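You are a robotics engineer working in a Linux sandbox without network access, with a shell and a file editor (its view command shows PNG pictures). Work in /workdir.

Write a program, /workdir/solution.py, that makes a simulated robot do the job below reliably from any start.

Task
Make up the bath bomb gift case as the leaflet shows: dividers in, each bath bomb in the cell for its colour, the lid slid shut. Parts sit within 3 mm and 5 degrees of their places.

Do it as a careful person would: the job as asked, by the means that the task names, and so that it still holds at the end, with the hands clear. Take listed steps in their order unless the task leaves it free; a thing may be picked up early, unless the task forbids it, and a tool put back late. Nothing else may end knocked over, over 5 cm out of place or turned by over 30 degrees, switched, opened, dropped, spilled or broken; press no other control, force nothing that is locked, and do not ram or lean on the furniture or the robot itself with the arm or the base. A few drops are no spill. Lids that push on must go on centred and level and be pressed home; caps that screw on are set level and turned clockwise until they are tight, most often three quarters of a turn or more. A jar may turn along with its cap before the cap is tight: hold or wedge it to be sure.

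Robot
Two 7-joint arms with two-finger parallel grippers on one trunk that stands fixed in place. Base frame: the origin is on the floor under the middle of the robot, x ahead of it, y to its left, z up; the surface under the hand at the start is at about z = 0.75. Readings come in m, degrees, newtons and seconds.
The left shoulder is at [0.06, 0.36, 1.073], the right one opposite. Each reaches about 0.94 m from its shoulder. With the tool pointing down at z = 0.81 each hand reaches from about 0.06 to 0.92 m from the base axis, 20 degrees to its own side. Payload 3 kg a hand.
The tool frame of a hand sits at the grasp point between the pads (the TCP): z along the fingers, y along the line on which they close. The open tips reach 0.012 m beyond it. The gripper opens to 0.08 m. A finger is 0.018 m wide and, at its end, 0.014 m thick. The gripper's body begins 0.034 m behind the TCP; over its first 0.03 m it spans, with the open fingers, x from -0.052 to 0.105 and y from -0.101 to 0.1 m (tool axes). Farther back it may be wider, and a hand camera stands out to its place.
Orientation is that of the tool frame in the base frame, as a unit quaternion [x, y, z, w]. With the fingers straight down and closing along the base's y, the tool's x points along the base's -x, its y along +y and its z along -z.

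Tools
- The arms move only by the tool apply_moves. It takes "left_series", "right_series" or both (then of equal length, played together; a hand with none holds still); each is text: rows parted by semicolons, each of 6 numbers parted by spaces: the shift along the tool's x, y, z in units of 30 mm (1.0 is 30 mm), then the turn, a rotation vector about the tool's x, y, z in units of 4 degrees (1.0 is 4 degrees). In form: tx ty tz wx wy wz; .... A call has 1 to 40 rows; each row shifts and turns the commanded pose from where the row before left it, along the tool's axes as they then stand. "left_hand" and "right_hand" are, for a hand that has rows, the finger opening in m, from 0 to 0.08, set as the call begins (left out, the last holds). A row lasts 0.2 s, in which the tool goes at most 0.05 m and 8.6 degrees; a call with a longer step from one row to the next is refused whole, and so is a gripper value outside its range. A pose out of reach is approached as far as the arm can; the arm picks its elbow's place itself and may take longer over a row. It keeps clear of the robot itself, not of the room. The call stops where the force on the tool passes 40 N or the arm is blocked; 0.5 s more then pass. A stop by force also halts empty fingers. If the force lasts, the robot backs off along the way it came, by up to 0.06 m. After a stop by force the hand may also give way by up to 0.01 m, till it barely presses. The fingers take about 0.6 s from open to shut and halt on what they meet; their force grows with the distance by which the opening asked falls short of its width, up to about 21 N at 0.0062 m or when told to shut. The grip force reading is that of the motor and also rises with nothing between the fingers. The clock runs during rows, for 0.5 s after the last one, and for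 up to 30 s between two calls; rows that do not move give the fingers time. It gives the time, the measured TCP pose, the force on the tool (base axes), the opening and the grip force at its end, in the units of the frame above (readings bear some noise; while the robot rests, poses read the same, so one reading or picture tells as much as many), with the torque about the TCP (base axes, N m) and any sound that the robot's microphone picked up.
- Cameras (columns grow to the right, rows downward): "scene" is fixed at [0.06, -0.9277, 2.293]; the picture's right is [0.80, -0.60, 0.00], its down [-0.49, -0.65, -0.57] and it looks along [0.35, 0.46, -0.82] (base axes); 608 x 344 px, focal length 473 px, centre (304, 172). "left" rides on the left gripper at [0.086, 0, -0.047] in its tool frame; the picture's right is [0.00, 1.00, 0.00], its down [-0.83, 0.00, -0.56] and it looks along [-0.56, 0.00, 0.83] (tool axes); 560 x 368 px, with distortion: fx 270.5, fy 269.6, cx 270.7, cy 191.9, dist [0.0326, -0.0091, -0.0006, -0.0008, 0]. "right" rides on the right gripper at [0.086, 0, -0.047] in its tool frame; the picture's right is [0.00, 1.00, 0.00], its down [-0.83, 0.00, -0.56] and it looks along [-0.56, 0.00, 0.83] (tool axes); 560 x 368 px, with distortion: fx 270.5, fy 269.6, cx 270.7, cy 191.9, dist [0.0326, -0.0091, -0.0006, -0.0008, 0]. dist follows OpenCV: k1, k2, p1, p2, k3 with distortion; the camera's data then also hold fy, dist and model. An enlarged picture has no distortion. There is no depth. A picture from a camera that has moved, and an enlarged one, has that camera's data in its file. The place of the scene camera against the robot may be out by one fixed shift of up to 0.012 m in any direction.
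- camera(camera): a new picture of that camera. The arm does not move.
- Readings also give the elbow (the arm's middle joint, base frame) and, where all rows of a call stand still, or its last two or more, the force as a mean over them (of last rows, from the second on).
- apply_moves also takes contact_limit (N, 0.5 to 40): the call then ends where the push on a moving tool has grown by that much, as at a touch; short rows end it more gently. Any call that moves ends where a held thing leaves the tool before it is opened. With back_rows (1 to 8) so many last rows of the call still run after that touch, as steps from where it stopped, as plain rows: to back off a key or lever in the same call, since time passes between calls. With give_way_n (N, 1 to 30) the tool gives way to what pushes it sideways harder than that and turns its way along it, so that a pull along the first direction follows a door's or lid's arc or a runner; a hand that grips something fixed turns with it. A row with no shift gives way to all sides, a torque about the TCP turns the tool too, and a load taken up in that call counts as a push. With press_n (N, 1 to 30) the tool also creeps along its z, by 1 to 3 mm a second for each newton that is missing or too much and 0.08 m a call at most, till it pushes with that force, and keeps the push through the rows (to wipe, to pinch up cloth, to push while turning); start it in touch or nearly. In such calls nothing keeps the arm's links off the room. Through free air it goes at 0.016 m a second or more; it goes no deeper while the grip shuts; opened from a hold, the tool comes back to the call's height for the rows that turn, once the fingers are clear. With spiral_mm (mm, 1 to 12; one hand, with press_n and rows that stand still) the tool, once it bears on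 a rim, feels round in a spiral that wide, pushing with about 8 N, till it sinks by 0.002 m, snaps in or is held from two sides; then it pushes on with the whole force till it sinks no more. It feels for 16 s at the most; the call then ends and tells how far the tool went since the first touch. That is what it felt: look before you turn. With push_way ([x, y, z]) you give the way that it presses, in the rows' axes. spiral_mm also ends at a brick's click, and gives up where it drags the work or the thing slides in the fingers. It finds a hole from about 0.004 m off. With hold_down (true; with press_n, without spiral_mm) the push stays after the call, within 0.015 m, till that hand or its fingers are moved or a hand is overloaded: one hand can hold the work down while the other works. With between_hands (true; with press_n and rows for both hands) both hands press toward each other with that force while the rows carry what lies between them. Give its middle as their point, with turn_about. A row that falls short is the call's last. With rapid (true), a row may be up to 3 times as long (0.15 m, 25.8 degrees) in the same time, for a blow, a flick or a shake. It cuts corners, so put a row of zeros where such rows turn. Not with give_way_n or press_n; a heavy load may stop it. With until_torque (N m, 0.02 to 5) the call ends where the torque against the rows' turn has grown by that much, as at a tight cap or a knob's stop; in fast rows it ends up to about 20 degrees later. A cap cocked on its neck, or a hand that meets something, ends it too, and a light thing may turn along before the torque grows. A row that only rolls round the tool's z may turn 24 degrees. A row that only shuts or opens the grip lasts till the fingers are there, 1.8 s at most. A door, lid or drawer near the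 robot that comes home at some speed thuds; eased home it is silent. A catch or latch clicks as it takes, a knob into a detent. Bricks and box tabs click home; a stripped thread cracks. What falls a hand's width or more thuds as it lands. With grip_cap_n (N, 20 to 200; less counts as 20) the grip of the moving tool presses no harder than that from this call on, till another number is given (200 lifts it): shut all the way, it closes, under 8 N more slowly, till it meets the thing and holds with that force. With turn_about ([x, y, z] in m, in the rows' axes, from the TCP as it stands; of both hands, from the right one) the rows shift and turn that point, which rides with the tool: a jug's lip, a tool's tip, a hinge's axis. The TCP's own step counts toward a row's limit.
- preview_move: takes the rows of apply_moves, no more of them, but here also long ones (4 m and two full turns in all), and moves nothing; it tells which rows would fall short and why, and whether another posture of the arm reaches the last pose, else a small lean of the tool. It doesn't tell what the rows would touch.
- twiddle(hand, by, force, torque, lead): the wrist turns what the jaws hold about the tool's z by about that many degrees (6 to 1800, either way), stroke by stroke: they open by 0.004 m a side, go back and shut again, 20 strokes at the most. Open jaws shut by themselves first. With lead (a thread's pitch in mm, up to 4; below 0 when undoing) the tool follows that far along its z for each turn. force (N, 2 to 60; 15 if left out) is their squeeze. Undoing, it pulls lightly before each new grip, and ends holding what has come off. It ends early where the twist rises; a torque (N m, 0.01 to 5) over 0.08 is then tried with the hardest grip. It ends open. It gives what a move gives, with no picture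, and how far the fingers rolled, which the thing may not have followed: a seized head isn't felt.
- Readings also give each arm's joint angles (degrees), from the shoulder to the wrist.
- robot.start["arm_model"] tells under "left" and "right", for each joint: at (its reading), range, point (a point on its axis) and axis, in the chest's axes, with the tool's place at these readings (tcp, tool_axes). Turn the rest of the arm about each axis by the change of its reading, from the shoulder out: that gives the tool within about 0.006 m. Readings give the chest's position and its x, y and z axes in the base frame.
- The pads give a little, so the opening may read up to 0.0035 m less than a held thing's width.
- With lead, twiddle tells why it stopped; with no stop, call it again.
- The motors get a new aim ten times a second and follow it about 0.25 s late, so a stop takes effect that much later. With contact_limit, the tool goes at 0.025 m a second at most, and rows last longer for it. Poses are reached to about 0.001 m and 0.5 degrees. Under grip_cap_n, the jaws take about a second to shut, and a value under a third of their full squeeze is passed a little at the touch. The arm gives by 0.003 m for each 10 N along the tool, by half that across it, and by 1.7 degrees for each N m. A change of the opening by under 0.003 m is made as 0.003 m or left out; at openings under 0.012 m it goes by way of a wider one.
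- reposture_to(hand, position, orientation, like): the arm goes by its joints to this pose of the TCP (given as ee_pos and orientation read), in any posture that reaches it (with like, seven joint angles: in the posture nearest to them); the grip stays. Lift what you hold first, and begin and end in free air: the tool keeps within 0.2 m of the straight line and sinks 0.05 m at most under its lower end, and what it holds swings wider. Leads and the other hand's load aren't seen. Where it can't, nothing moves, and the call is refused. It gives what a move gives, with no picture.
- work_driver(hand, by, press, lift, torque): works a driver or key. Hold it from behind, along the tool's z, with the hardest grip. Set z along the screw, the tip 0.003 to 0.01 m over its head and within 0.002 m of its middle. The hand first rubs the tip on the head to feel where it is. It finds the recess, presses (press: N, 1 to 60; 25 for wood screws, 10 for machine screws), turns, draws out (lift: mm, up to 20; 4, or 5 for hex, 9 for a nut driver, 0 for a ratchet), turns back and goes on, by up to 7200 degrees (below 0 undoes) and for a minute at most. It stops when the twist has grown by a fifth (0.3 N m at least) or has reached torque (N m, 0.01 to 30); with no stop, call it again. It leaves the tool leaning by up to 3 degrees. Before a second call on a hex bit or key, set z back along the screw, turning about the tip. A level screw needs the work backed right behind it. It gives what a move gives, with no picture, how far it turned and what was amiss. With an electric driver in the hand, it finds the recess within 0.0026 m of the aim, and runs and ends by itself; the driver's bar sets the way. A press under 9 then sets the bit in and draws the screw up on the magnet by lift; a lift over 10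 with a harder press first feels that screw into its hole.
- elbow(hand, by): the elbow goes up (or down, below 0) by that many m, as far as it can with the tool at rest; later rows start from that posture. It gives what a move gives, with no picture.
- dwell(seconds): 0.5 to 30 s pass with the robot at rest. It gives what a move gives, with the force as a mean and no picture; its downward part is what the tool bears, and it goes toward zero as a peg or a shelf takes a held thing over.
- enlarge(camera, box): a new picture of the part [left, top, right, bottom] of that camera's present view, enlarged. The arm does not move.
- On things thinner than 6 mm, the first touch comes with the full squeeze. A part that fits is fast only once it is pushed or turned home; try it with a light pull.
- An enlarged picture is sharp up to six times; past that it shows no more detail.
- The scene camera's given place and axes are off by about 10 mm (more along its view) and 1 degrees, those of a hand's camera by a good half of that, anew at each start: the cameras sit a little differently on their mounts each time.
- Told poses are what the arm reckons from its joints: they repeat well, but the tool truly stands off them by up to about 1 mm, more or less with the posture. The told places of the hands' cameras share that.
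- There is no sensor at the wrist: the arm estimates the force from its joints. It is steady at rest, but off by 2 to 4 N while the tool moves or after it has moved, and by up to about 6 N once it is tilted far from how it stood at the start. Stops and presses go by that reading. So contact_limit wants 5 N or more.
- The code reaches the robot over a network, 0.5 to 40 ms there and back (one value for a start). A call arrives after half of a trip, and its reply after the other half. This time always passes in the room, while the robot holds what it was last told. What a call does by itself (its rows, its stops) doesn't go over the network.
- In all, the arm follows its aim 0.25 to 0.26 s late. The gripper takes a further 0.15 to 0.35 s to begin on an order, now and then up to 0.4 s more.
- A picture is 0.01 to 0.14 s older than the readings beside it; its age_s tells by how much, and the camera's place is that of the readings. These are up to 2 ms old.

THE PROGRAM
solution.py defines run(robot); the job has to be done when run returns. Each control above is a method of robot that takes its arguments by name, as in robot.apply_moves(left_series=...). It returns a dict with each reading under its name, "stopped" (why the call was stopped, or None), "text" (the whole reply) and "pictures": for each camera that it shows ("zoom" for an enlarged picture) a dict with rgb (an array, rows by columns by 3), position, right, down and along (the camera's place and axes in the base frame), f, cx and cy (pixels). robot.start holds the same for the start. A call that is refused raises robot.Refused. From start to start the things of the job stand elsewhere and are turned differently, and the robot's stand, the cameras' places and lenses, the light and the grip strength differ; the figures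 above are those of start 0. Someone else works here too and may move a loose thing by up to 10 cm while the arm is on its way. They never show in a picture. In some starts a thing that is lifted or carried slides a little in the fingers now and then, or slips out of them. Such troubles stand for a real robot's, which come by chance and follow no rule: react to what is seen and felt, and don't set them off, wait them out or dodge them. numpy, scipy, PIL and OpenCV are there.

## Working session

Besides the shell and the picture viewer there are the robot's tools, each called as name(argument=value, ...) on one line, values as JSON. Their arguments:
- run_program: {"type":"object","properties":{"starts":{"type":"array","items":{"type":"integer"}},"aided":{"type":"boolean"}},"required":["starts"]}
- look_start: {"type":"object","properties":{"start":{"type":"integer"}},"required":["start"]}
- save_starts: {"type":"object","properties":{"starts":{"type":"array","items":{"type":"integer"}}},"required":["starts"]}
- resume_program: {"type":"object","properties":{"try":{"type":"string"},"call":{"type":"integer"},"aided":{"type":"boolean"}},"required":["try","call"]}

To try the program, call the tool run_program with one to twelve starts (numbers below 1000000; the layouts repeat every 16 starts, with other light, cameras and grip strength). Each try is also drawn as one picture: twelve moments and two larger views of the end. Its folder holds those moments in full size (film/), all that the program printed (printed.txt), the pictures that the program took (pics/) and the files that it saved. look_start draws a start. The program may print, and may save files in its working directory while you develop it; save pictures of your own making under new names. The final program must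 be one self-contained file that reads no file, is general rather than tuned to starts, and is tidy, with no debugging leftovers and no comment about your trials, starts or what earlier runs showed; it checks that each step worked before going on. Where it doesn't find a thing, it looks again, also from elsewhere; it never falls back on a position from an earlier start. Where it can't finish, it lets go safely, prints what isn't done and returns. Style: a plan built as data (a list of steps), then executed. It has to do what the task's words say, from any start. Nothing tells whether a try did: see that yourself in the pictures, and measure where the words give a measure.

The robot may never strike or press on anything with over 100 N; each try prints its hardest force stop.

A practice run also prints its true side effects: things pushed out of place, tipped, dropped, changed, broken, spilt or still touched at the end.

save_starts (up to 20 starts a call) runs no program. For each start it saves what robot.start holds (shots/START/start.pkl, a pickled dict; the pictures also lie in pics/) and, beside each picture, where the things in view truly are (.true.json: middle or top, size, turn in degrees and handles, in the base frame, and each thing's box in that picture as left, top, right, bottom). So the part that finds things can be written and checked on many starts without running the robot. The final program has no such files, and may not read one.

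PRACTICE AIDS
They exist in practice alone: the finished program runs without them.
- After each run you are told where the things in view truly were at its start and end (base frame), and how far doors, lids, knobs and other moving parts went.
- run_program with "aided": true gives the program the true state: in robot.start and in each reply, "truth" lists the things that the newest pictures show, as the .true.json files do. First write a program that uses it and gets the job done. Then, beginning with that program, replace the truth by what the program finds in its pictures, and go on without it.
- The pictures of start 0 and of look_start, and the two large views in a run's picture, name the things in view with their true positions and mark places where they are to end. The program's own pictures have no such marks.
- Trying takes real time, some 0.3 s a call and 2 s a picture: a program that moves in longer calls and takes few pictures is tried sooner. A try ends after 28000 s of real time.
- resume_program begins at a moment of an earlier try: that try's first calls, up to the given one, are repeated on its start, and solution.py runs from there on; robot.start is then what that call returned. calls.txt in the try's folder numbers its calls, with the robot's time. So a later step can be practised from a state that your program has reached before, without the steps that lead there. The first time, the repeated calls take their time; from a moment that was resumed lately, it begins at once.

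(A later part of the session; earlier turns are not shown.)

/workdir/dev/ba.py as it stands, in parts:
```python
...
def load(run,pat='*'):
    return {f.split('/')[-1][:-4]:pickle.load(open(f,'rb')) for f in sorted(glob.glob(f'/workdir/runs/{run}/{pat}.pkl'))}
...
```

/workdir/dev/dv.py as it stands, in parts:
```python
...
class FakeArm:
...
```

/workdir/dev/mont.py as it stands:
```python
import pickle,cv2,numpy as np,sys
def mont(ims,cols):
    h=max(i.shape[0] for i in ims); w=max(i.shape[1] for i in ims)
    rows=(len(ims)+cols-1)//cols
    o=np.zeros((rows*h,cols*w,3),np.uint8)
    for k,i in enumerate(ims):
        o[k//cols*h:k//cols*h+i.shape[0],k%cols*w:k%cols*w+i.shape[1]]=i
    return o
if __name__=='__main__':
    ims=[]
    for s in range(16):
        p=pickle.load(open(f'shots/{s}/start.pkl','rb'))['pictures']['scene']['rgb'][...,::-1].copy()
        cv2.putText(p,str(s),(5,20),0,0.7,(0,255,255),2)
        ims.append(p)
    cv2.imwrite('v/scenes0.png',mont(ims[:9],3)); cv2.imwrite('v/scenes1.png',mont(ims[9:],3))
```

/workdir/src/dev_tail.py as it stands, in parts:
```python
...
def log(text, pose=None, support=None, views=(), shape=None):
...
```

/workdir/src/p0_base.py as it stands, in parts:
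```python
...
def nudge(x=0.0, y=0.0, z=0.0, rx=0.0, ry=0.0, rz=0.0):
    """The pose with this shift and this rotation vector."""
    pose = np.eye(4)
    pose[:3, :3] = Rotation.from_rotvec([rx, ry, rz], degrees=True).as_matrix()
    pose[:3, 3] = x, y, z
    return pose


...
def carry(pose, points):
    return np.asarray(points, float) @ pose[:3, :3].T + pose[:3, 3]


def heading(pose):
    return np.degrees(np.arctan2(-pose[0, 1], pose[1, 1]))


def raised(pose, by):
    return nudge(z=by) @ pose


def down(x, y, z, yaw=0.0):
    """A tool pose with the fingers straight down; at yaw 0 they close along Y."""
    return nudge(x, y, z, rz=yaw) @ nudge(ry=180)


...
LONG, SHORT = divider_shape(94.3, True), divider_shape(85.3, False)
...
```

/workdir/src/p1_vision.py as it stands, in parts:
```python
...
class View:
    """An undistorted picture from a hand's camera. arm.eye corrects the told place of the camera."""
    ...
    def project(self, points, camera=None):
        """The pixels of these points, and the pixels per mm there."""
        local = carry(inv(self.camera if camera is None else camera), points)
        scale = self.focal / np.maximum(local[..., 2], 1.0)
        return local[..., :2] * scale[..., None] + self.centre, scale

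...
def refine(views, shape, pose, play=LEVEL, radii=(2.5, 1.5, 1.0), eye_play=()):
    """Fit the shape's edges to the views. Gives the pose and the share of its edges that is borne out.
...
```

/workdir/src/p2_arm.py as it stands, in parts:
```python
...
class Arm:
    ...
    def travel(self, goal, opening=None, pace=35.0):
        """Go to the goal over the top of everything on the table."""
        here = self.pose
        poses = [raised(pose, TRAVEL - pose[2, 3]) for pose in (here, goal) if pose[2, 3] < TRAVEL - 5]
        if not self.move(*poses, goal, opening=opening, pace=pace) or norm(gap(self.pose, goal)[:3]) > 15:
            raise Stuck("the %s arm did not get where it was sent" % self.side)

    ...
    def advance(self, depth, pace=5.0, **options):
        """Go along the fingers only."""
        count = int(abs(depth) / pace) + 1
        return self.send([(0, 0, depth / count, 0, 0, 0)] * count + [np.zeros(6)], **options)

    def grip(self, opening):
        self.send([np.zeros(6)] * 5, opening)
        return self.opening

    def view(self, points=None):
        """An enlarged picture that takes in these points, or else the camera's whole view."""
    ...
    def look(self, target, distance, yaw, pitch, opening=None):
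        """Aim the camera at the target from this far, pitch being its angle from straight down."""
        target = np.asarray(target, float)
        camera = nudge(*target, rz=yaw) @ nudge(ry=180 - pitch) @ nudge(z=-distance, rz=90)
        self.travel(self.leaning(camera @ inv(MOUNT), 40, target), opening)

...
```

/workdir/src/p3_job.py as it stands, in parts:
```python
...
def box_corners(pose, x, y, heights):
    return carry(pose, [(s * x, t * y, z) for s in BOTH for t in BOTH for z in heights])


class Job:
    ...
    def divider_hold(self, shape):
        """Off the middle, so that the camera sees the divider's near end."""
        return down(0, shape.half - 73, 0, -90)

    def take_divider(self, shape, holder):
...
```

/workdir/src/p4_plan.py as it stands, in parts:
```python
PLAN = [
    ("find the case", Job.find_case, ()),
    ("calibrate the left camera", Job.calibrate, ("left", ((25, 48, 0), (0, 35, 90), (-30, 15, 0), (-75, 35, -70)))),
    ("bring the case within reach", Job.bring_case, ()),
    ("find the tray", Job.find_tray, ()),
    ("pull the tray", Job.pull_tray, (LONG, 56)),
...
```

```bash
cd /workdir; cat src/p2_arm.py src/p3_job.py src/p4_plan.py src/dev_tail.py dev/build.sh
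```

```text
# ---------------------------------------------------------------- moving

TRAVEL = TABLE + 110


class Stuck(Exception):
    """A step that could not be done."""


class Arm:
    def __init__(self, robot, side, readings):
        self.robot, self.side, self.readings = robot, side, readings
        self.eye = np.eye(4)
        start = robot.start
        joint = np.array(start["arm_model"][side]["point"][1]) @ np.array(start["chest axes"])
        self.shoulder = 1000 * (joint + start["chest position"])
        self.lens = start["pictures"][side]
        self.rest_pose = down(450, np.sign(self.shoulder[1]) * 430, TABLE + 330)

    @property
    def pose(self):
        pose = nudge(*1000 * np.array(self.readings[self.side + "_ee_pos"]))
        pose[:3, :3] = Rotation.from_quat(self.readings[self.side + "_orientation"]).as_matrix()
        return pose

    @property
    def opening(self):
        return 1000 * self.readings[self.side + "_opening"]

    def reaches(self, pose):
        """Whether the wrist stays near enough to the shoulder."""
        flange = carry(pose, (0, 0, -207)) - self.shoulder
        along = flange @ pose[:3, 2]
        return np.hypot(norm(flange - along * pose[:3, 2]) - 88, along) < 708

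    def leaning(self, pose, limit, about):
        """The pose, leant outward about a point as little as reach needs, and by limit at the most."""
        x, y = (about - self.shoulder)[:2] / norm((about - self.shoulder)[:2])
        for angle in range(limit + 1):
            leant = nudge(*about, angle * y, -angle * x) @ nudge(*-about) @ pose
            if self.reaches(leant):
                break
        return leant

    def send(self, steps, opening=None, **options):
        """Play steps (shift and turn in tool axes). True if they ran to their end."""
        if opening is not None:
            options[self.side + "_hand"] = opening / 1000
        rows = [" ".join("%.5f" % value for value in np.divide(step, (30, 30, 30, 4, 4, 4))) for step in steps]
        for first in range(0, len(rows), 40):
            reply = self.robot.apply_moves(**{self.side + "_series": ";".join(rows[first:first + 40])}, **options)
            self.readings.update(reply)
            log_move(self, steps, opening, options, reply)  #DEV
            if reply["stopped"]:
                return False
        return True

    def steps(self, poses, pace=35.0):
        """Steps of at most pace mm that lead from the present pose straight through these."""
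        steps, at = [], self.pose
        for goal in poses:
            whole = gap(at, goal)
            count = int(max(norm(whole[:3]) / pace, norm(whole[3:]) / min(7.0, pace / 4))) + 1
            for k in range(count):
                back = nudge(0, 0, 0, *(-k / count * whole[3:]))
                steps.append(np.r_[carry(back, whole[:3] / count), whole[3:] / count])
            at = goal
        return steps

    def move(self, *poses, opening=None, pace=35.0, **options):
        return self.send(self.steps(poses, pace) + [np.zeros(6)], opening, **options)

    def travel(self, goal, opening=None, pace=35.0):
        """Go to the goal over the top of everything on the table."""
        here = self.pose
        poses = [raised(pose, TRAVEL - pose[2, 3]) for pose in (here, goal) if pose[2, 3] < TRAVEL - 5]
        if not self.move(*poses, goal, opening=opening, pace=pace) or norm(gap(self.pose, goal)[:3]) > 15:
            raise Stuck("the %s arm did not get where it was sent" % self.side)

    def land(self, step, axes=(1, 1, 1, 1, 1, 1)):
        """Make a small step along some tool axes. The motors round off very short steps, so the
        tool swings out and comes in by a longer one."""
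        step, swing = np.multiply(step, axes), np.multiply((2.5, 2.5, 2.5, 1.2, 1.2, 1.2), axes)
        out = gap(np.eye(4), nudge(*step) @ inv(nudge(*swing)))
        return self.send([out / 2, gap(nudge(*out / 2), nudge(*out)), np.zeros(6), swing] + [np.zeros(6)] * 2)

    def advance(self, depth, pace=5.0, **options):
        """Go along the fingers only."""
        count = int(abs(depth) / pace) + 1
        return self.send([(0, 0, depth / count, 0, 0, 0)] * count + [np.zeros(6)], **options)

    def grip(self, opening):
        self.send([np.zeros(6)] * 5, opening)
        return self.opening

    def view(self, points=None):
        """An enlarged picture that takes in these points, or else the camera's whole view."""
        size = np.array(self.lens["rgb"].shape[1::-1])
        low, high = np.zeros(2), size
        if points is not None:
            local = carry(inv(self.pose @ MOUNT @ self.eye), points)
            pixels = self.lens["f"] * local[:, :2] / np.maximum(local[:, 2:], 1) + (self.lens["cx"], self.lens["cy"])
            low = np.clip(pixels.min(0) - 8, 0, size - 40)
            high = np.clip(pixels.max(0) + 8, low + 40, size)
        reply = self.robot.enlarge(camera=self.side, box=[int(value) for value in (*low, *high)])
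        return View(reply["pictures"]["zoom"], self)

    def look(self, target, distance, yaw, pitch, opening=None):
        """Aim the camera at the target from this far, pitch being its angle from straight down."""
        target = np.asarray(target, float)
        camera = nudge(*target, rz=yaw) @ nudge(ry=180 - pitch) @ nudge(z=-distance, rz=90)
        self.travel(self.leaning(camera @ inv(MOUNT), 40, target), opening)

    def park(self):
        if norm(gap(self.pose, self.rest_pose)[:3]) > 10:
            self.travel(self.rest_pose)


# ---------------------------------------------------------------- the job

EYE_PLAY = (12, 12, 12, 1, 1, 1)
ANY_HEIGHT = range(-15, 16, 3)
FOUND = 0.55


def box_corners(pose, x, y, heights):
    return carry(pose, [(s * x, t * y, z) for s in BOTH for t in BOTH for z in heights])


class Job:
    def __init__(self, robot):
        readings = dict(robot.start)
        self.left, self.right = Arm(robot, "left", readings), Arm(robot, "right", readings)
        self.case = self.tray = None
        self.case_shape = EMPTY_CASE
        self.fitted = []

    def use(self, side):
        """This arm, with the other one out of its way."""
        arm, other = (self.left, self.right) if side == "left" else (self.right, self.left)
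        other.park()
        return arm

    # ---- finding things

    def find_case(self):
        arm = self.use("left")
        for x, y in ((500, 100), (500, -50), (600, 200), (400, 100)):
            arm.travel(down(x, y, TABLE + 370), opening=80)
            guess = nudge(x + 200, y - 100, TABLE)
            view = arm.view(box_corners(guess, 200, 280, (0, RIM)))
            pose, support = locate(view, self.case_shape, guess, 220, 25, FREE)
            log("find_case", pose, support, [view], self.case_shape)  #DEV
            if support > FOUND:
                self.case = nudge(*pose[:2, 3], TABLE, rz=heading(pose))
                return
        raise Stuck("the case was not found")

    def calibrate(self, side, looks):
        """Work out how the hand's camera sits on its mount, from views of the case from several sides."""
        arm = self.use(side)
        corners = box_corners(np.eye(4), 90, 100, (LEDGE,))
        views, seen = [], []
        for yaw, pitch, aside in looks:
            arm.look(carry(self.case, (0, 0, 45)) + carry(nudge(rz=yaw), (0, aside, 0)), 270, yaw, pitch, opening=80)
            view = arm.view(box_corners(self.case, 115, 125, (20, RIM)))
            pose, support = locate(view, self.case_shape, self.case, 40, 3, FREE, ANY_HEIGHT)
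            log("cal", pose, support, [view], self.case_shape)  #DEV
            views.append(view)
            seen.append(carry(inv(view.camera) @ pose, corners))

        def misses(x):
            placed = carry(self.case @ nudge(*x[:6]), corners)
            return np.ravel([carry(view.told @ nudge(*x[6:]), points) - placed for view, points in zip(views, seen)])

        play = (50, 50, 3, 0.05, 0.05, 10)
        x = np.zeros(12)
        for tolerance in (100, 3, 1):
            x = solve(misses, x, play + EYE_PLAY, tolerance)
        arm.eye = nudge(*x[6:])
        self.case, support = refine(views, self.case_shape, self.case @ nudge(*x[:6]), play, (1.5, 1, 1), EYE_PLAY)
        log("calibrated %s eye %s miss %.1f" % (side, gap(np.eye(4), arm.eye).round(2), abs(misses(x)).max()), self.case, support)  #DEV
        if support < FOUND:
            raise Stuck("the views of the case disagree")

    def see_case(self, arm, blockers=()):
        """Bring the case's pose up to date from where the hand is."""
        view = arm.view(box_corners(self.case, 100, 110, (20, RIM)))
        view.blockers += blockers
        pose, support = locate(view, self.case_shape, self.case, 12, 3)
        log("see_case", pose, support, [view], self.case_shape)  #DEV
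        if support < FOUND:
            raise Stuck("the case is not where it was")
        self.case = pose

    def find_tray(self):
        arm = self.use("left")
        guess = self.case @ nudge(y=270)
        guess = nudge(*guess[:3, 3])
        arm.look(guess[:3, 3], 400, 0, 25, opening=80)
        view = arm.view(box_corners(guess, 250, 200, (22,)))
        pose, support = locate(view, TRAY_AND_LID, guess, 130, 20)
        log("tray", pose, support, [view], TRAY_AND_LID)  #DEV
        if support < 0.4:
            raise Stuck("the tray with the dividers and the lid was not found")
        self.tray = pose

    # ---- making room

    def workable(self, case):
        left = [case @ down(x, y, z) for x, y in ((SLOT_X, 0), (0, -SLOT_Y)) for z in (35, 110)]
        right = [self.right.leaning(case @ down(CELL_X, y, z), lean, carry(case, (CELL_X, y, z)))
                 for y, z, lean in ((CELL_Y, 65, 8), (CELL_Y, 110, 8), (0, 50, 4))]
        return all(map(self.left.reaches, left)) and all(map(self.right.reaches, right))

    def bring_case(self):
        """Draw the case toward the robot by its end wall until both hands reach into it."""
        if self.workable(self.case) and abs(heading(self.case)) < 8:
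            return
        arm = self.use("left")
        hold = down(-50, 99, LEDGE - 2)
        arm.travel(raised(self.case @ hold, 110), opening=30)
        self.see_case(arm)
        goal = nudge(*self.case[:3, 3])
        while not self.workable(nudge(x=4) @ goal):
            goal = nudge(x=-2) @ goal
        arm.move(raised(self.case @ hold, 25))
        arm.move(self.case @ hold, contact_limit=15)
        if not 5 < arm.grip(0) < 13:
            raise Stuck("the wall of the case was missed")
        arm.move(goal @ hold, pace=8)
        arm.grip(24)
        self.case = goal
        arm.travel(raised(self.case @ hold, 110))
        self.see_case(arm)

    # ---- dividers

    def divider_hold(self, shape):
        """Off the middle, so that the camera sees the divider's near end."""
        return down(0, shape.half - 73, 0, -90)

    def take_divider(self, shape, holder):
        arm = self.use("left")
        hold = self.divider_hold(shape)
        guess = self.tray @ nudge(holder, 0, 36)
        arm.travel(raised(guess @ hold, 85), opening=14)
        view = arm.view(box_corners(guess, 25, shape.half + 12, (0,)))
        pose, support = locate(view, shape, guess, 10, 3, (30, 30, 0.3, 0.1, 0.1, 10))
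        log("divider", pose, support, [view], shape)  #DEV
        if support < FOUND:
            raise Stuck("the divider is not in its holder")
        arm.move(raised(pose @ hold, 22))
        arm.land(gap(arm.pose, raised(pose @ hold, 20)))
        arm.advance(20, contact_limit=15)
        if not 2 < arm.grip(0) < 6:
            raise Stuck("the divider was missed")
        return inv(arm.pose) @ pose

    def pull_tray(self, shape, holder):
        arm = self.left
        by = 35
        while not arm.reaches(nudge(x=-by) @ self.tray @ down(140, 12, 36)):
            by += 2
        self.take_divider(shape, holder)
        arm.move(nudge(x=-by) @ arm.pose, pace=8)
        arm.grip(14)
        self.tray = nudge(x=-by) @ self.tray

    def see_held(self, arm, shape, held):
        view = arm.view(carry(arm.pose @ held, [(s * 12, y, z) for s in BOTH for y in (shape.half + 8, 25) for z in (0,)]))
        pose, support = refine([view], shape, view.tool @ held, (1, 5, 1, 1, 0.2, 0.5), (2, 1, 0.5))
        log("held %s" % gap(inv(self.divider_hold(shape)), inv(view.tool) @ pose).round(2), pose, support, [view], shape)  #DEV
        return inv(view.tool) @ pose, view.tool

    def fit_divider(self, shape, holder, slot):
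        arm = self.left
        held = self.take_divider(shape, holder)
        held, _ = self.see_held(arm, shape, held)  #DEV
        arm.advance(-45, pace=10)
        held, _ = self.see_held(arm, shape, held)
        seat = nudge(slot[0], slot[1], FLOOR + DIVIDER_HEIGHT, rz=slot[2])
        arm.travel(raised(self.case @ seat @ inv(held), 130), pace=25)
        self.see_case(arm, [(arm.pose @ held, shape.boxes * (2, 1.02, 1))])
        for height, axes in ((RIM - FLOOR + 5, (1, 1, 1, 1, 1, 1)), (LINER - FLOOR + 4, (0, 1, 0, 0, 0, 1))):
            if axes[0]:
                arm.move(raised(self.case @ seat @ inv(held), height), pace=20)
                held, _ = self.see_held(arm, shape, held)
                self.see_case(arm, [(arm.pose @ held, shape.boxes * (2, 1.02, 1))])
            else:
                arm.advance(gap(arm.pose, raised(self.case @ seat @ inv(held), height))[2], contact_limit=12)
            for _ in range(6):
                tool = arm.view().tool
                goal = raised(self.case @ seat, height)
                ends = carry(inv(goal) @ tool @ held, [(0, s * shape.half, -DIVIDER_HEIGHT) for s in BOTH])
                note("ends", ends.round(2).tolist())  #DEV
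                if abs(ends[:, 0]).max() < (0.5 if axes[0] else 0.25) and (not axes[0] or abs(ends[:, 1].mean()) < 0.3):
                    break
                arm.land(gap(tool, goal @ inv(held)), axes)
        view = arm.view()  #DEV
        view.blockers += [(arm.pose @ held, shape.boxes * (2, 1.02, 1))]  #DEV
        p, s = refine([view], self.case_shape, self.case, (3, 3, 1, .05, .05, 1), (1, 1))  #DEV
        log("low %s" % gap(self.case, p).round(2), p, s, [view], self.case_shape)  #DEV
        ok = arm.advance(LINER - FLOOR + 4, pace=3, contact_limit=12)
        note("inserted", ok, gap(arm.pose @ held, self.case @ seat).round(2))  #DEV
        self.see_held(arm, shape, held)  #DEV
        arm.grip(12)
        arm.advance(-50, pace=12)
        arm.look(carry(self.case, (0, 0, 35)), 240, -45, 35)
        self.see_case(arm)
        view = arm.view(box_corners(self.case, 100, 110, (20, RIM)))
        p, s = refine([view], shape, self.case @ seat, (0.3, 0.5, 5, 3, 0.3, 0.2))
        log("seated %s" % gap(self.case @ seat, p).round(2), p, s, [view], shape)  #DEV


PLAN = [
    ("find the case", Job.find_case, ()),
    ("calibrate the left camera", Job.calibrate, ("left", ((25, 48, 0), (0, 35, 90), (-30, 15, 0), (-75, 35, -70)))),
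    ("bring the case within reach", Job.bring_case, ()),
    ("find the tray", Job.find_tray, ()),
    ("pull the tray", Job.pull_tray, (LONG, 56)),
    ("first long divider", Job.fit_divider, (LONG, 56, (SLOT_X, 0, 0))),
    ("second long divider", Job.fit_divider, (LONG, 84, (-SLOT_X, 0, 0))),
    ("first short divider", Job.fit_divider, (SHORT, 112, (0, -SLOT_Y, 90))),
    ("second short divider", Job.fit_divider, (SHORT, 140, (0, SLOT_Y, 90))),
]


def run(robot):
    job = Job(robot)
    for name, step, arguments in PLAN:
        note("=====", name)  #DEV
        try:
            step(job, *arguments)
        except Stuck as why:
            print("not done:", name, why)
            break
    finish(job)  #DEV


# development only
import pickle
_L = open("log.txt", "w", buffering=1)
_N = [0]
np.set_printoptions(suppress=True, linewidth=200)


def note(*a):
    print(*a, file=_L)


def log(text, pose=None, support=None, views=(), shape=None):
    tag = ""
    for view in views:
        _N[0] += 1
        tag += " #%03d" % _N[0]
        im = view.rgb[..., ::-1].copy()
        if isinstance(shape, Shape):
            w, hit, n, sc, ok = view.edges(shape, pose, 1.0)
            u = view.project(carry(pose, shape.points[w]))[0]
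            good = (ok > 0.5) & (norm(u - hit, axis=1) < np.maximum(0.6 * sc, 0.8))
            for p, g in zip(np.round(u).astype(int), good):
                im[p[1]:p[1] + 2, p[0]:p[0] + 2] = (0, 255, 0) if g else (255, 0, 255)
        elif shape is not None:
            for c in shape:
                for p in np.round(view.project(silhouette(view, np.array([c]), 1.0)[0])[0]).astype(int):
                    if p.min() >= 0: im[p[1]:p[1] + 2, p[0]:p[0] + 2] = (0, 255, 0)
        im = im[::-1, ::-1].copy()
        cv2.putText(im, text[:40], (4, 360), 0, 0.45, (0, 255, 255), 1)
        cv2.imwrite("o%03d.jpg" % _N[0], im)
        d = dict(view.__dict__); d.pop("tone"); arm = d.pop("arm")
        pickle.dump(dict(view=d, eye=arm.eye, pose=pose, text=text), open("o%03d.pkl" % _N[0], "wb"))
    where = "" if pose is None else "%s yaw %.2f" % (pose[:3, 3].round(2), heading(pose))
    note(text, where, "" if support is None else "sup %.2f" % support, tag)


def log_move(arm, steps, opening, options, reply):
    s = arm.side
    note("   mv %s t=%.1f n=%d" % (s[0], reply["t"], len(steps)), arm.pose[:3, 3].round(1), "yaw %.1f" % heading(arm.pose), "F", reply[s + "_wrist_force"],
         "open %.1f" % arm.opening, reply[s + "_grasp_force"], reply["stopped"] or "",
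         [l for l in reply["text"].split("\n") if "sound" in l.lower() or "hear" in l.lower() or "short" in l.lower()] or "")


def finish(job):
    r = job.left.robot.camera(camera="scene")
    note("end")
#!/bin/bash
# build.sh dev|final [extra files]
cd /workdir
if [ "$1" = final ]; then cat src/p[0-9]_*.py | grep -v '#DEV' > solution.py
else shift; cat src/p[0-9]_*.py src/dev_tail.py "$@" > solution.py; fi
python3 -c "import ast;ast.parse(open('solution.py').read())" && wc -l solution.py
```

```bash
cd /workdir; cat dev/m.py; python3 dev/m.py v/a.png 2 0 1.5 runs/012_start20/o014.jpg runs/012_start20/o016.jpg runs/012_start20/o017.jpg runs/012_start20/o019.jpg; ls runs/012_start20 | head -30
```

```text
import sys,cv2,numpy as np
sys.path.insert(0,'/workdir/dev')
from mont import mont
# usage: m.py out cols flip(0/1) scale files...
out,cols,flip,sc=sys.argv[1],int(sys.argv[2]),int(sys.argv[3]),float(sys.argv[4])
ims=[]
for f in sys.argv[5:]:
    i=cv2.imread(f)
    if flip:i=i[::-1,::-1].copy()
    if sc!=1:i=cv2.resize(i,None,fx=sc,fy=sc,interpolation=cv2.INTER_CUBIC if sc>1 else cv2.INTER_AREA)
    cv2.putText(i,'/'.join(f.split('/')[-2:]).replace('.png',''),(4,14),0,0.45,(0,255,255),1)
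    ims.append(i)
cv2.imwrite(out,mont(ims,cols))
calls.txt
film
film.png
log.txt
o001.jpg
o001.pkl
o002.jpg
o002.pkl
o003.jpg
o003.pkl
o004.jpg
o004.pkl
o005.jpg
o005.pkl
o006.jpg
o006.pkl
o007.jpg
o007.pkl
o008.jpg
o008.pkl
o009.jpg
o009.pkl
o010.jpg
o010.pkl
o011.jpg
o011.pkl
o012.jpg
o012.pkl
o013.jpg
o013.pkl
```

View /workdir/v/a.png

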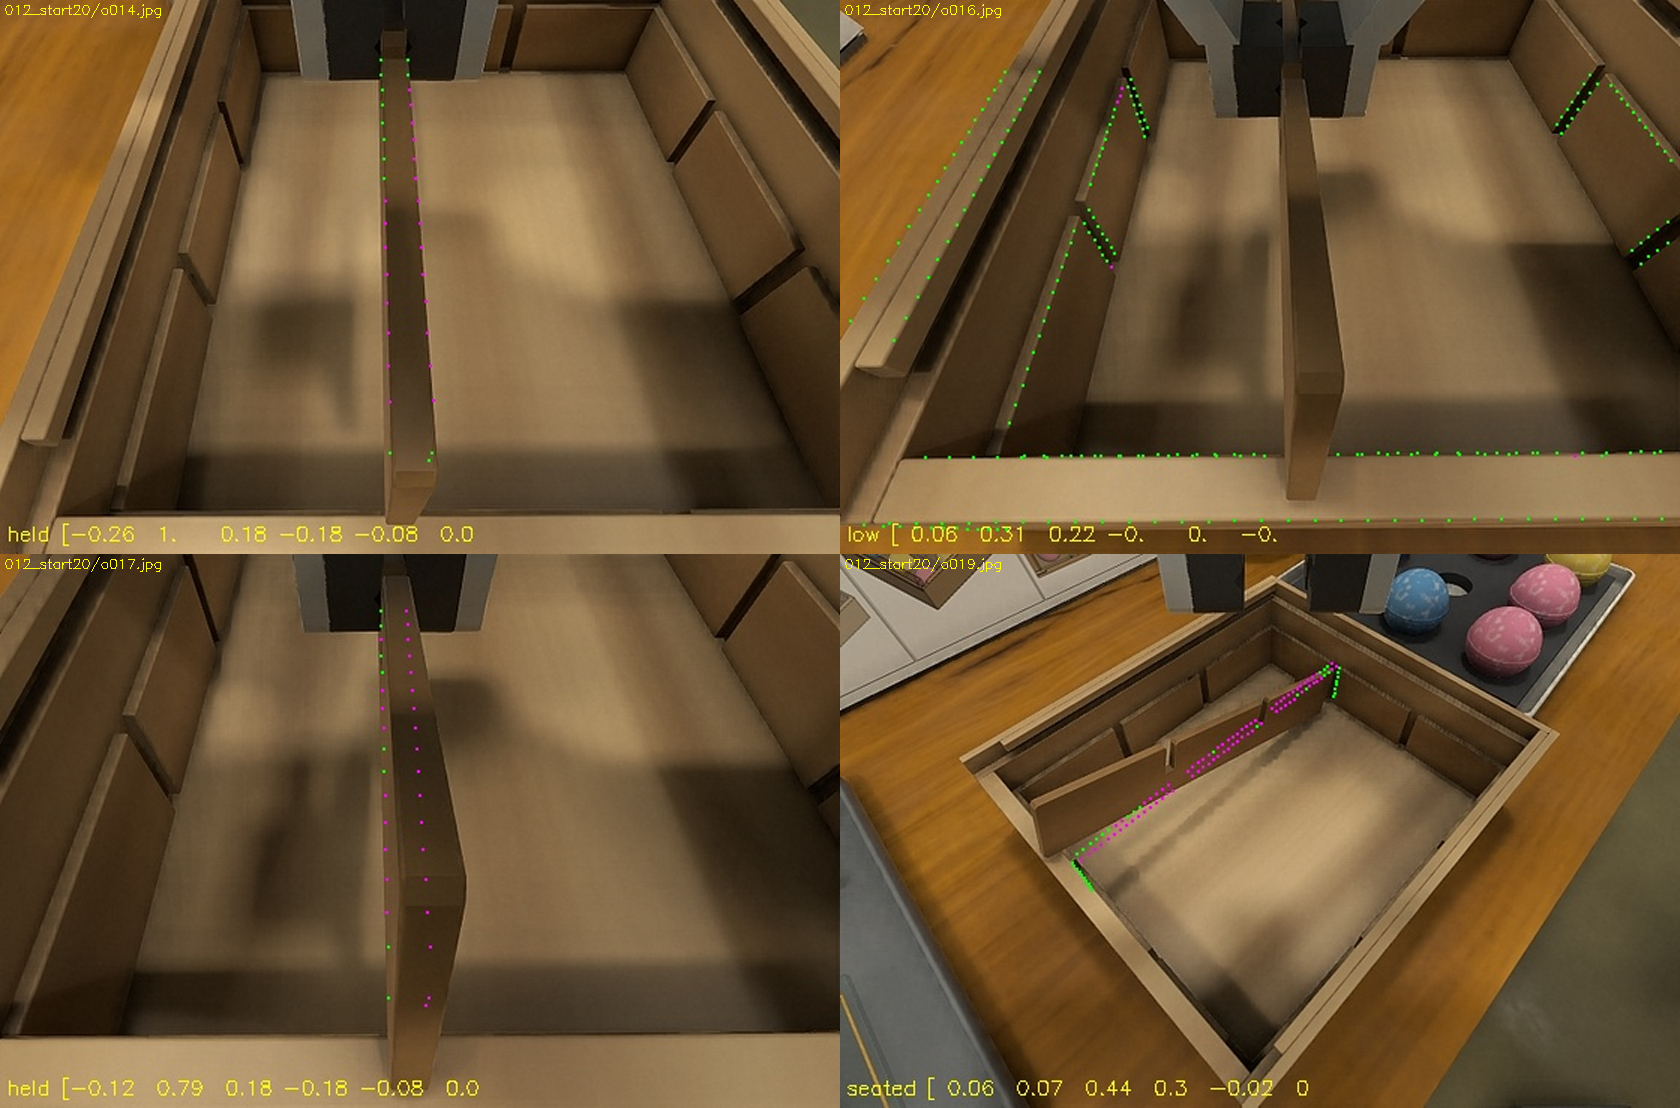

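```bash
cd /workdir; python3 dev/m.py v/a.png 2 0 1.5 runs/012_start20/o010.jpg runs/012_start20/o012.jpg runs/012_start20/o020.jpg runs/012_start20/o042.jpg; cat dev/dv.py; python3 - <<'E'
import json,glob,numpy as np
for s in range(16):
    f=glob.glob(f'/workdir/shots/{s}/pics/*scene*.true.json')
    if not f: continue
    T=json.load(open(f[0]))
    if s==0: print(json.dumps(T)[:1500])
E
```

```text
import sys,glob,pickle,time,json
sys.path.insert(0,'/workdir/dev')
from mont import mont
for f in ('p0_base','p1_vision'): exec(open(f'/workdir/src/{f}.py').read())
np.set_printoptions(suppress=True,linewidth=200,precision=2)
class FakeArm:
    def __init__(s,opening=80): s.eye=np.eye(4); s.opening=opening
RUNS=sorted(glob.glob('/workdir/runs/01[01]_start*'),key=lambda r:int(r.split('start')[1]))
def getview(run,name,arm): return View(pickle.load(open(f'{run}/{name}.pkl','rb'))['pic'],arm)
def truth(run,name):
    T=[t for t in pickle.load(open(run+'/truth.pkl','rb')).values() if name in t['name']]
    return sorted(T,key=lambda t:t['centre'][0])
def tpose(t,z): return nudge(t['centre'][0]*1e3,t['centre'][1]*1e3,z,rz=t['yaw']+90)
def overlay(view,items,label='',S=1):
    im=cv2.resize(view.rgb[...,::-1].copy(),None,fx=S,fy=S,interpolation=cv2.INTER_CUBIC)
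    for shape,pose in items:
        w,hit,n,sc,ok=view.edges(shape,pose,1.0)
        u=view.project(carry(pose,shape.points[w]))[0]
        good=(ok>0.5)&(norm(u-hit,axis=1)<np.maximum(0.6*sc,0.8))
        for p,g in zip(np.round((u+.5)*S-.5).astype(int),good):
            im[max(p[1],0):p[1]+1+(int(S>1)),max(p[0],0):p[0]+1+(int(S>1))]=(0,255,0) if g else (255,0,255)
    im=im[::-1,::-1].copy(); cv2.putText(im,label,(4,14),0,0.45,(0,255,255),1); return im
{"time_s": 0.0, "things": [{"name": "wooden gift case", "centre": [0.753, -0.115, 0.781], "size": [0.206, 0.188, 0.063], "yaw": -90.0, "tilt": 0, "foot_top_z": [0.75, 0.813], "box": [286, 142, 357, 204]}, {"name": "long divider", "centre": [0.769, 0.165, 0.77], "size": [0.189, 0.004, 0.032], "yaw": -90.0, "tilt": 0, "foot_top_z": [0.754, 0.786], "box": [270, 116, 297, 147]}, {"name": "short divider", "centre": [0.825, 0.165, 0.77], "size": [0.171, 0.004, 0.032], "yaw": -90.0, "tilt": 0, "foot_top_z": [0.754, 0.786], "box": [281, 111, 306, 140]}, {"name": "long divider", "centre": [0.741, 0.165, 0.77], "size": [0.189, 0.004, 0.032], "yaw": -90.0, "tilt": 0, "foot_top_z": [0.754, 0.786], "box": [272, 126, 291, 151]}, {"name": "short divider", "centre": [0.797, 0.165, 0.77], "size": [0.171, 0.004, 0.032], "yaw": -90.0, "tilt": 0, "foot_top_z": [0.754, 0.786], "box": [276, 114, 301, 143]}, {"name": "pink bath bomb", "centre": [0.585, -0.283, 0.78], "size": [0.045, 0.045, 0.045], "yaw": -90.0, "tilt": 0, "foot_top_z": [0.757, 0.802]}, {"name": "pink bath bomb", "centre": [0.584, -0.349, 0.78], "size": [0.045, 0.045, 0.045], "yaw": -90.0, "tilt": 0, "foot_top_z": [0.757, 0.802]}, {"name": "yellow bath bomb", "centre": [0.584, -0.415, 0.78], "size": [0.045, 0.045, 0.045], "yaw": -90.0, "tilt": 0, "foot_top_z": [0.757, 0.802],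 "box": [330, 248, 343, 260]}, {"name": "blue bath bomb", "centre": [0.651, -0.283, 0.78], "size": [0.045, 0.045, 0.045], "yaw": -90.0, "tilt": 0, "foot_top_z":
```

View /workdir/v/a.png

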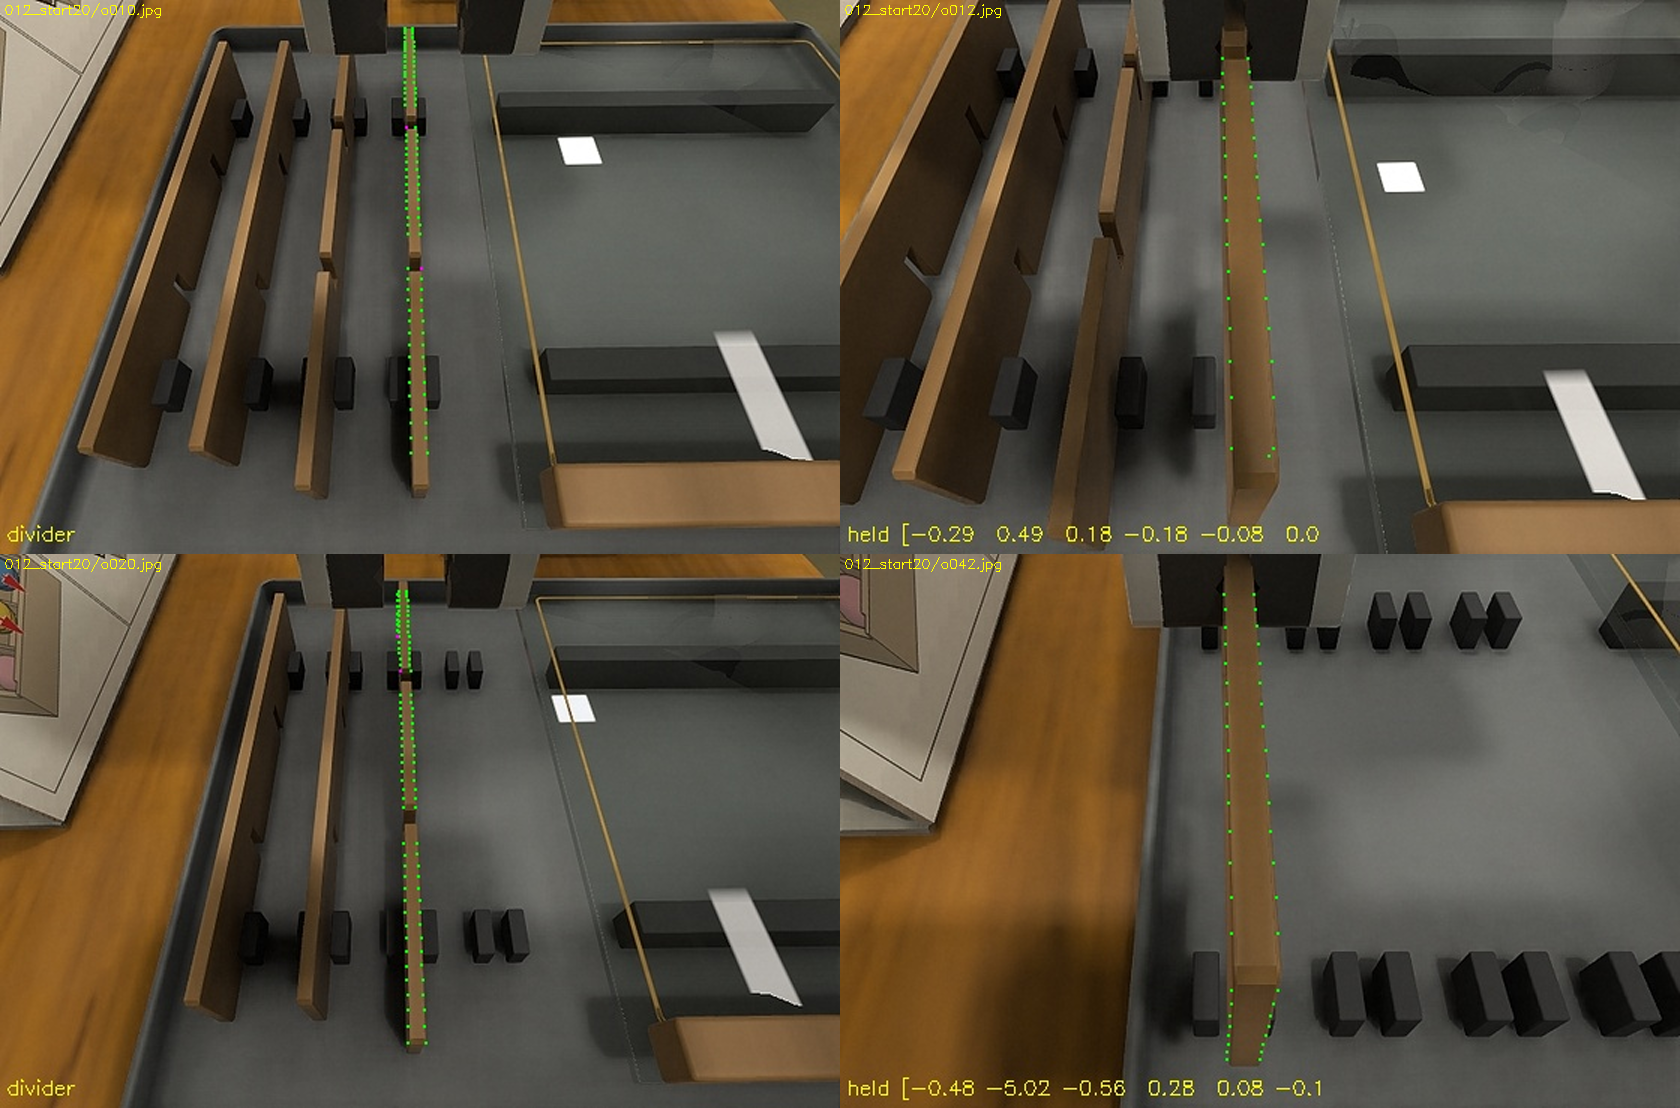

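```bash
cd /workdir; cat > dev/x1.py <<'E'
def profile(job, shape, holder):
    arm = job.left
    guess = job.tray @ nudge(holder, 0, 36)
    arm.look(carry(guess, (0, 0, -16)), 190, heading(guess), 50, opening=80)
    v = arm.view(box_corners(guess, 4, shape.half + 12, (0, -34)))
    pose, s = max((refine([v], shape, guess @ nudge(y=dy), (30, 30, .3, .1, .1, 10)) for dy in range(-8, 9, 2)), key=lambda f: f[1])
    log("side", pose, s, [v], shape)
    for y in (shape.half - 8, 31.25, -31.25, 8 - shape.half):
        v = arm.view(carry(pose, [(0, y + a, z) for a in (-14, 14) for z in (2, -34)]))
        log("zoom %.1f" % y, pose, s, [v], shape)
    for dx in (-45, -70):
        arm.travel(raised(guess @ nudge(dx, 15) @ job.divider_hold(shape), 75), opening=14)
        v = arm.view(box_corners(guess, 15, shape.half + 12, (0, -32)))
        log("aside", pose, s, [v], shape)
def remove(job, shape, holder, x):
    arm = job.left
    job.take_divider(shape, holder); arm.advance(-60, pace=10)
    arm.travel(down(x, 300, 870, -90)); arm.grip(30)
PLAN[2:] = [("tray", Job.find_tray, ()), ("p", profile, (LONG, 56)), ("r", remove, (LONG, 56, 380)), ("r", remove, (LONG, 84, 400)), ("p", profile, (SHORT, 112))]
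E
dev/build.sh dev dev/x1.py
```

```text
715 solution.py
```

run_program(starts=[22], aided=true)

```text
start 22: the program ran to its end; ended at 62 s after 52 calls; force stops 0; side effects: gift long1 on the floor; picture: runs/013_start22/film.png
truly, at the start (base frame, m): wooden gift case middle [0.595, -0.041, 0.781], turned -91.0 degrees; long divider middle [0.676, 0.214, 0.77], turned -89.0 degrees; short divider middle [0.732, 0.215, 0.77], turned -89.0 degrees; long divider middle [0.648, 0.214, 0.77], turned -89.0 degrees; short divider middle [0.704, 0.215, 0.77], turned -89.0 degrees; pink bath bomb middle [0.492, -0.226, 0.78], turned -87.0 degrees; pink bath bomb middle [0.495, -0.292, 0.78], turned -87.0 degrees; yellow bath bomb middle [0.499, -0.358, 0.78], turned -87.0 degrees; blue bath bomb middle [0.558, -0.223, 0.78], turned -87.0 degrees; yellow bath bomb middle [0.574, -0.473, 0.772], turned 66.0 degrees; pink bath bomb middle [0.564, -0.355, 0.78], turned -87.0 degrees; blue bath bomb middle [0.624, -0.22, 0.78], turned -87.0 degrees; blue bath bomb middle [0.627, -0.286, 0.78], turned -87.0 degrees; yellow bath bomb middle [0.63, -0.352, 0.78], turned -87.0 degrees; sliding lid middle [0.532, 0.214, 0.782], turned -89.0 degrees; white kit tray middle [0.561, -0.289, 0.759], turned -87.0 degrees
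truly, at the end (base frame, m): wooden gift case middle [0.595, -0.041, 0.781], turned -91.0 degrees; long divider middle [0.403, 0.284, 0.752], turned -89.0 degrees; short divider middle [0.732, 0.215, 0.77], turned -89.0 degrees; long divider middle [0.04, 0.65, 0.002], turned 125.0 degrees; short divider middle [0.704, 0.215, 0.77], turned -89.0 degrees; pink bath bomb middle [0.492, -0.226, 0.78], turned -87.0 degrees; pink bath bomb middle [0.495, -0.292, 0.78], turned -87.0 degrees; yellow bath bomb middle [0.499, -0.358, 0.78], turned -87.0 degrees; blue bath bomb middle [0.558, -0.223, 0.78], turned -87.0 degrees; yellow bath bomb middle [0.574, -0.473, 0.772], turned 66.0 degrees; pink bath bomb middle [0.564, -0.355, 0.78], turned -87.0 degrees; blue bath bomb middle [0.624, -0.22, 0.78], turned -87.0 degrees; blue bath bomb middle [0.627, -0.286, 0.78], turned -87.0 degrees; yellow bath bomb middle [0.63, -0.352, 0.78], turned -87.0 degrees; sliding lid middle [0.532, 0.214, 0.782], turned -89.0 degrees; grey kit tray middle [0.592, 0.213, 0.761], turned -89.0 degrees
```

```bash
cd /workdir; grep -v "  mv" runs/013_start22/log.txt | tail -24; cat >> dev/dv.py <<'E'
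def oview(run,n):
    d=pickle.load(open(f'{run}/o{n:03d}.pkl','rb'))
    v=View.__new__(View); v.__dict__.update(d['view']); v.arm=FakeArm(); v.arm.eye=d['eye']; v.tone=np.log(v.rgb.astype(np.float32)+15)
    return v,d['pose'],d['text']
def ortho(v,pose,f,us,vs):
    U,V=np.meshgrid(us,vs); P=carry(pose,f(U,V)); px=v.project(P)[0].astype(np.float32)
    return cv2.remap(v.rgb[...,::-1].copy(),px,None,cv2.INTER_CUBIC)
E
cat > dev/t7.py <<'E'
exec(open('/workdir/dev/dv.py').read())
run='/workdir/runs/013_start22'
ims=[]
import os
for n in range(1,40):
    if not os.path.exists(f'{run}/o{n:03d}.pkl'): break
    v,p,t=oview(run,n)
    if t.startswith('zoom'):
        y=float(t.split()[1]); S=12
        us=y+np.arange(14,-14,-1/S); vs=np.arange(4,-36,-1/S)
        im=ortho(v,p,lambda U,V:np.dstack([0*U-2,U,V]),us,vs)
        im=np.clip(im*1.8,0,255).astype(np.uint8)
        for k in range(int(np.ceil(y-14)),int(y+14)+1):
            x=int((y+14-k)*S); cv2.line(im,(x,0),(x,12 if k%5==0 else 5),(0,255,255),1)
            if k%5==0: cv2.putText(im,str(k),(x-10,25),0,0.4,(0,255,255),1)
        for k in range(-35,4):
            x=int((4-k)*S); cv2.line(im,(0,x),(12 if k%5==0 else 5,x),(0,255,255),1)
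            if k%5==0: cv2.putText(im,str(k),(14,x+4),0,0.4,(0,255,255),1)
        ims.append(im)
cv2.imwrite('/workdir/v/a.png',mont(ims,4))
E
python3 dev/t7.py
```

```text
calibrated left eye [-3.49  3.07 -2.4   0.44  0.15 -0.31] miss 4.3 [595.77 -39.86 750.9 ] yaw -1.05 sup 0.89 
===== tray
tray [593.25 214.7  748.34] yaw 1.30 sup 0.68  #006
===== p
side [651.5  212.59 784.39] yaw 1.28 sup 0.94  #007
zoom 86.3 [651.5  212.59 784.39] yaw 1.28 sup 0.94  #008
zoom 31.2 [651.5  212.59 784.39] yaw 1.28 sup 0.94  #009
zoom -31.2 [651.5  212.59 784.39] yaw 1.28 sup 0.94  #010
zoom -86.3 [651.5  212.59 784.39] yaw 1.28 sup 0.94  #011
aside [651.5  212.59 784.39] yaw 1.28 sup 0.94  #012
aside [651.5  212.59 784.39] yaw 1.28 sup 0.94  #013
===== r
divider [648.45 209.6  784.38] yaw 1.32 sup 0.99  #014
===== r
divider [676.63 209.94 784.39] yaw 1.25 sup 0.97  #015
===== p
side [707.72 217.31 784.41] yaw 1.29 sup 0.93  #016
zoom 77.3 [707.72 217.31 784.41] yaw 1.29 sup 0.93  #017
zoom 31.2 [707.72 217.31 784.41] yaw 1.29 sup 0.93  #018
zoom -31.2 [707.72 217.31 784.41] yaw 1.29 sup 0.93  #019
zoom -77.3 [707.72 217.31 784.41] yaw 1.29 sup 0.93  #020
aside [707.72 217.31 784.41] yaw 1.29 sup 0.93  #021
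aside [707.72 217.31 784.41] yaw 1.29 sup 0.93  #022
end
```

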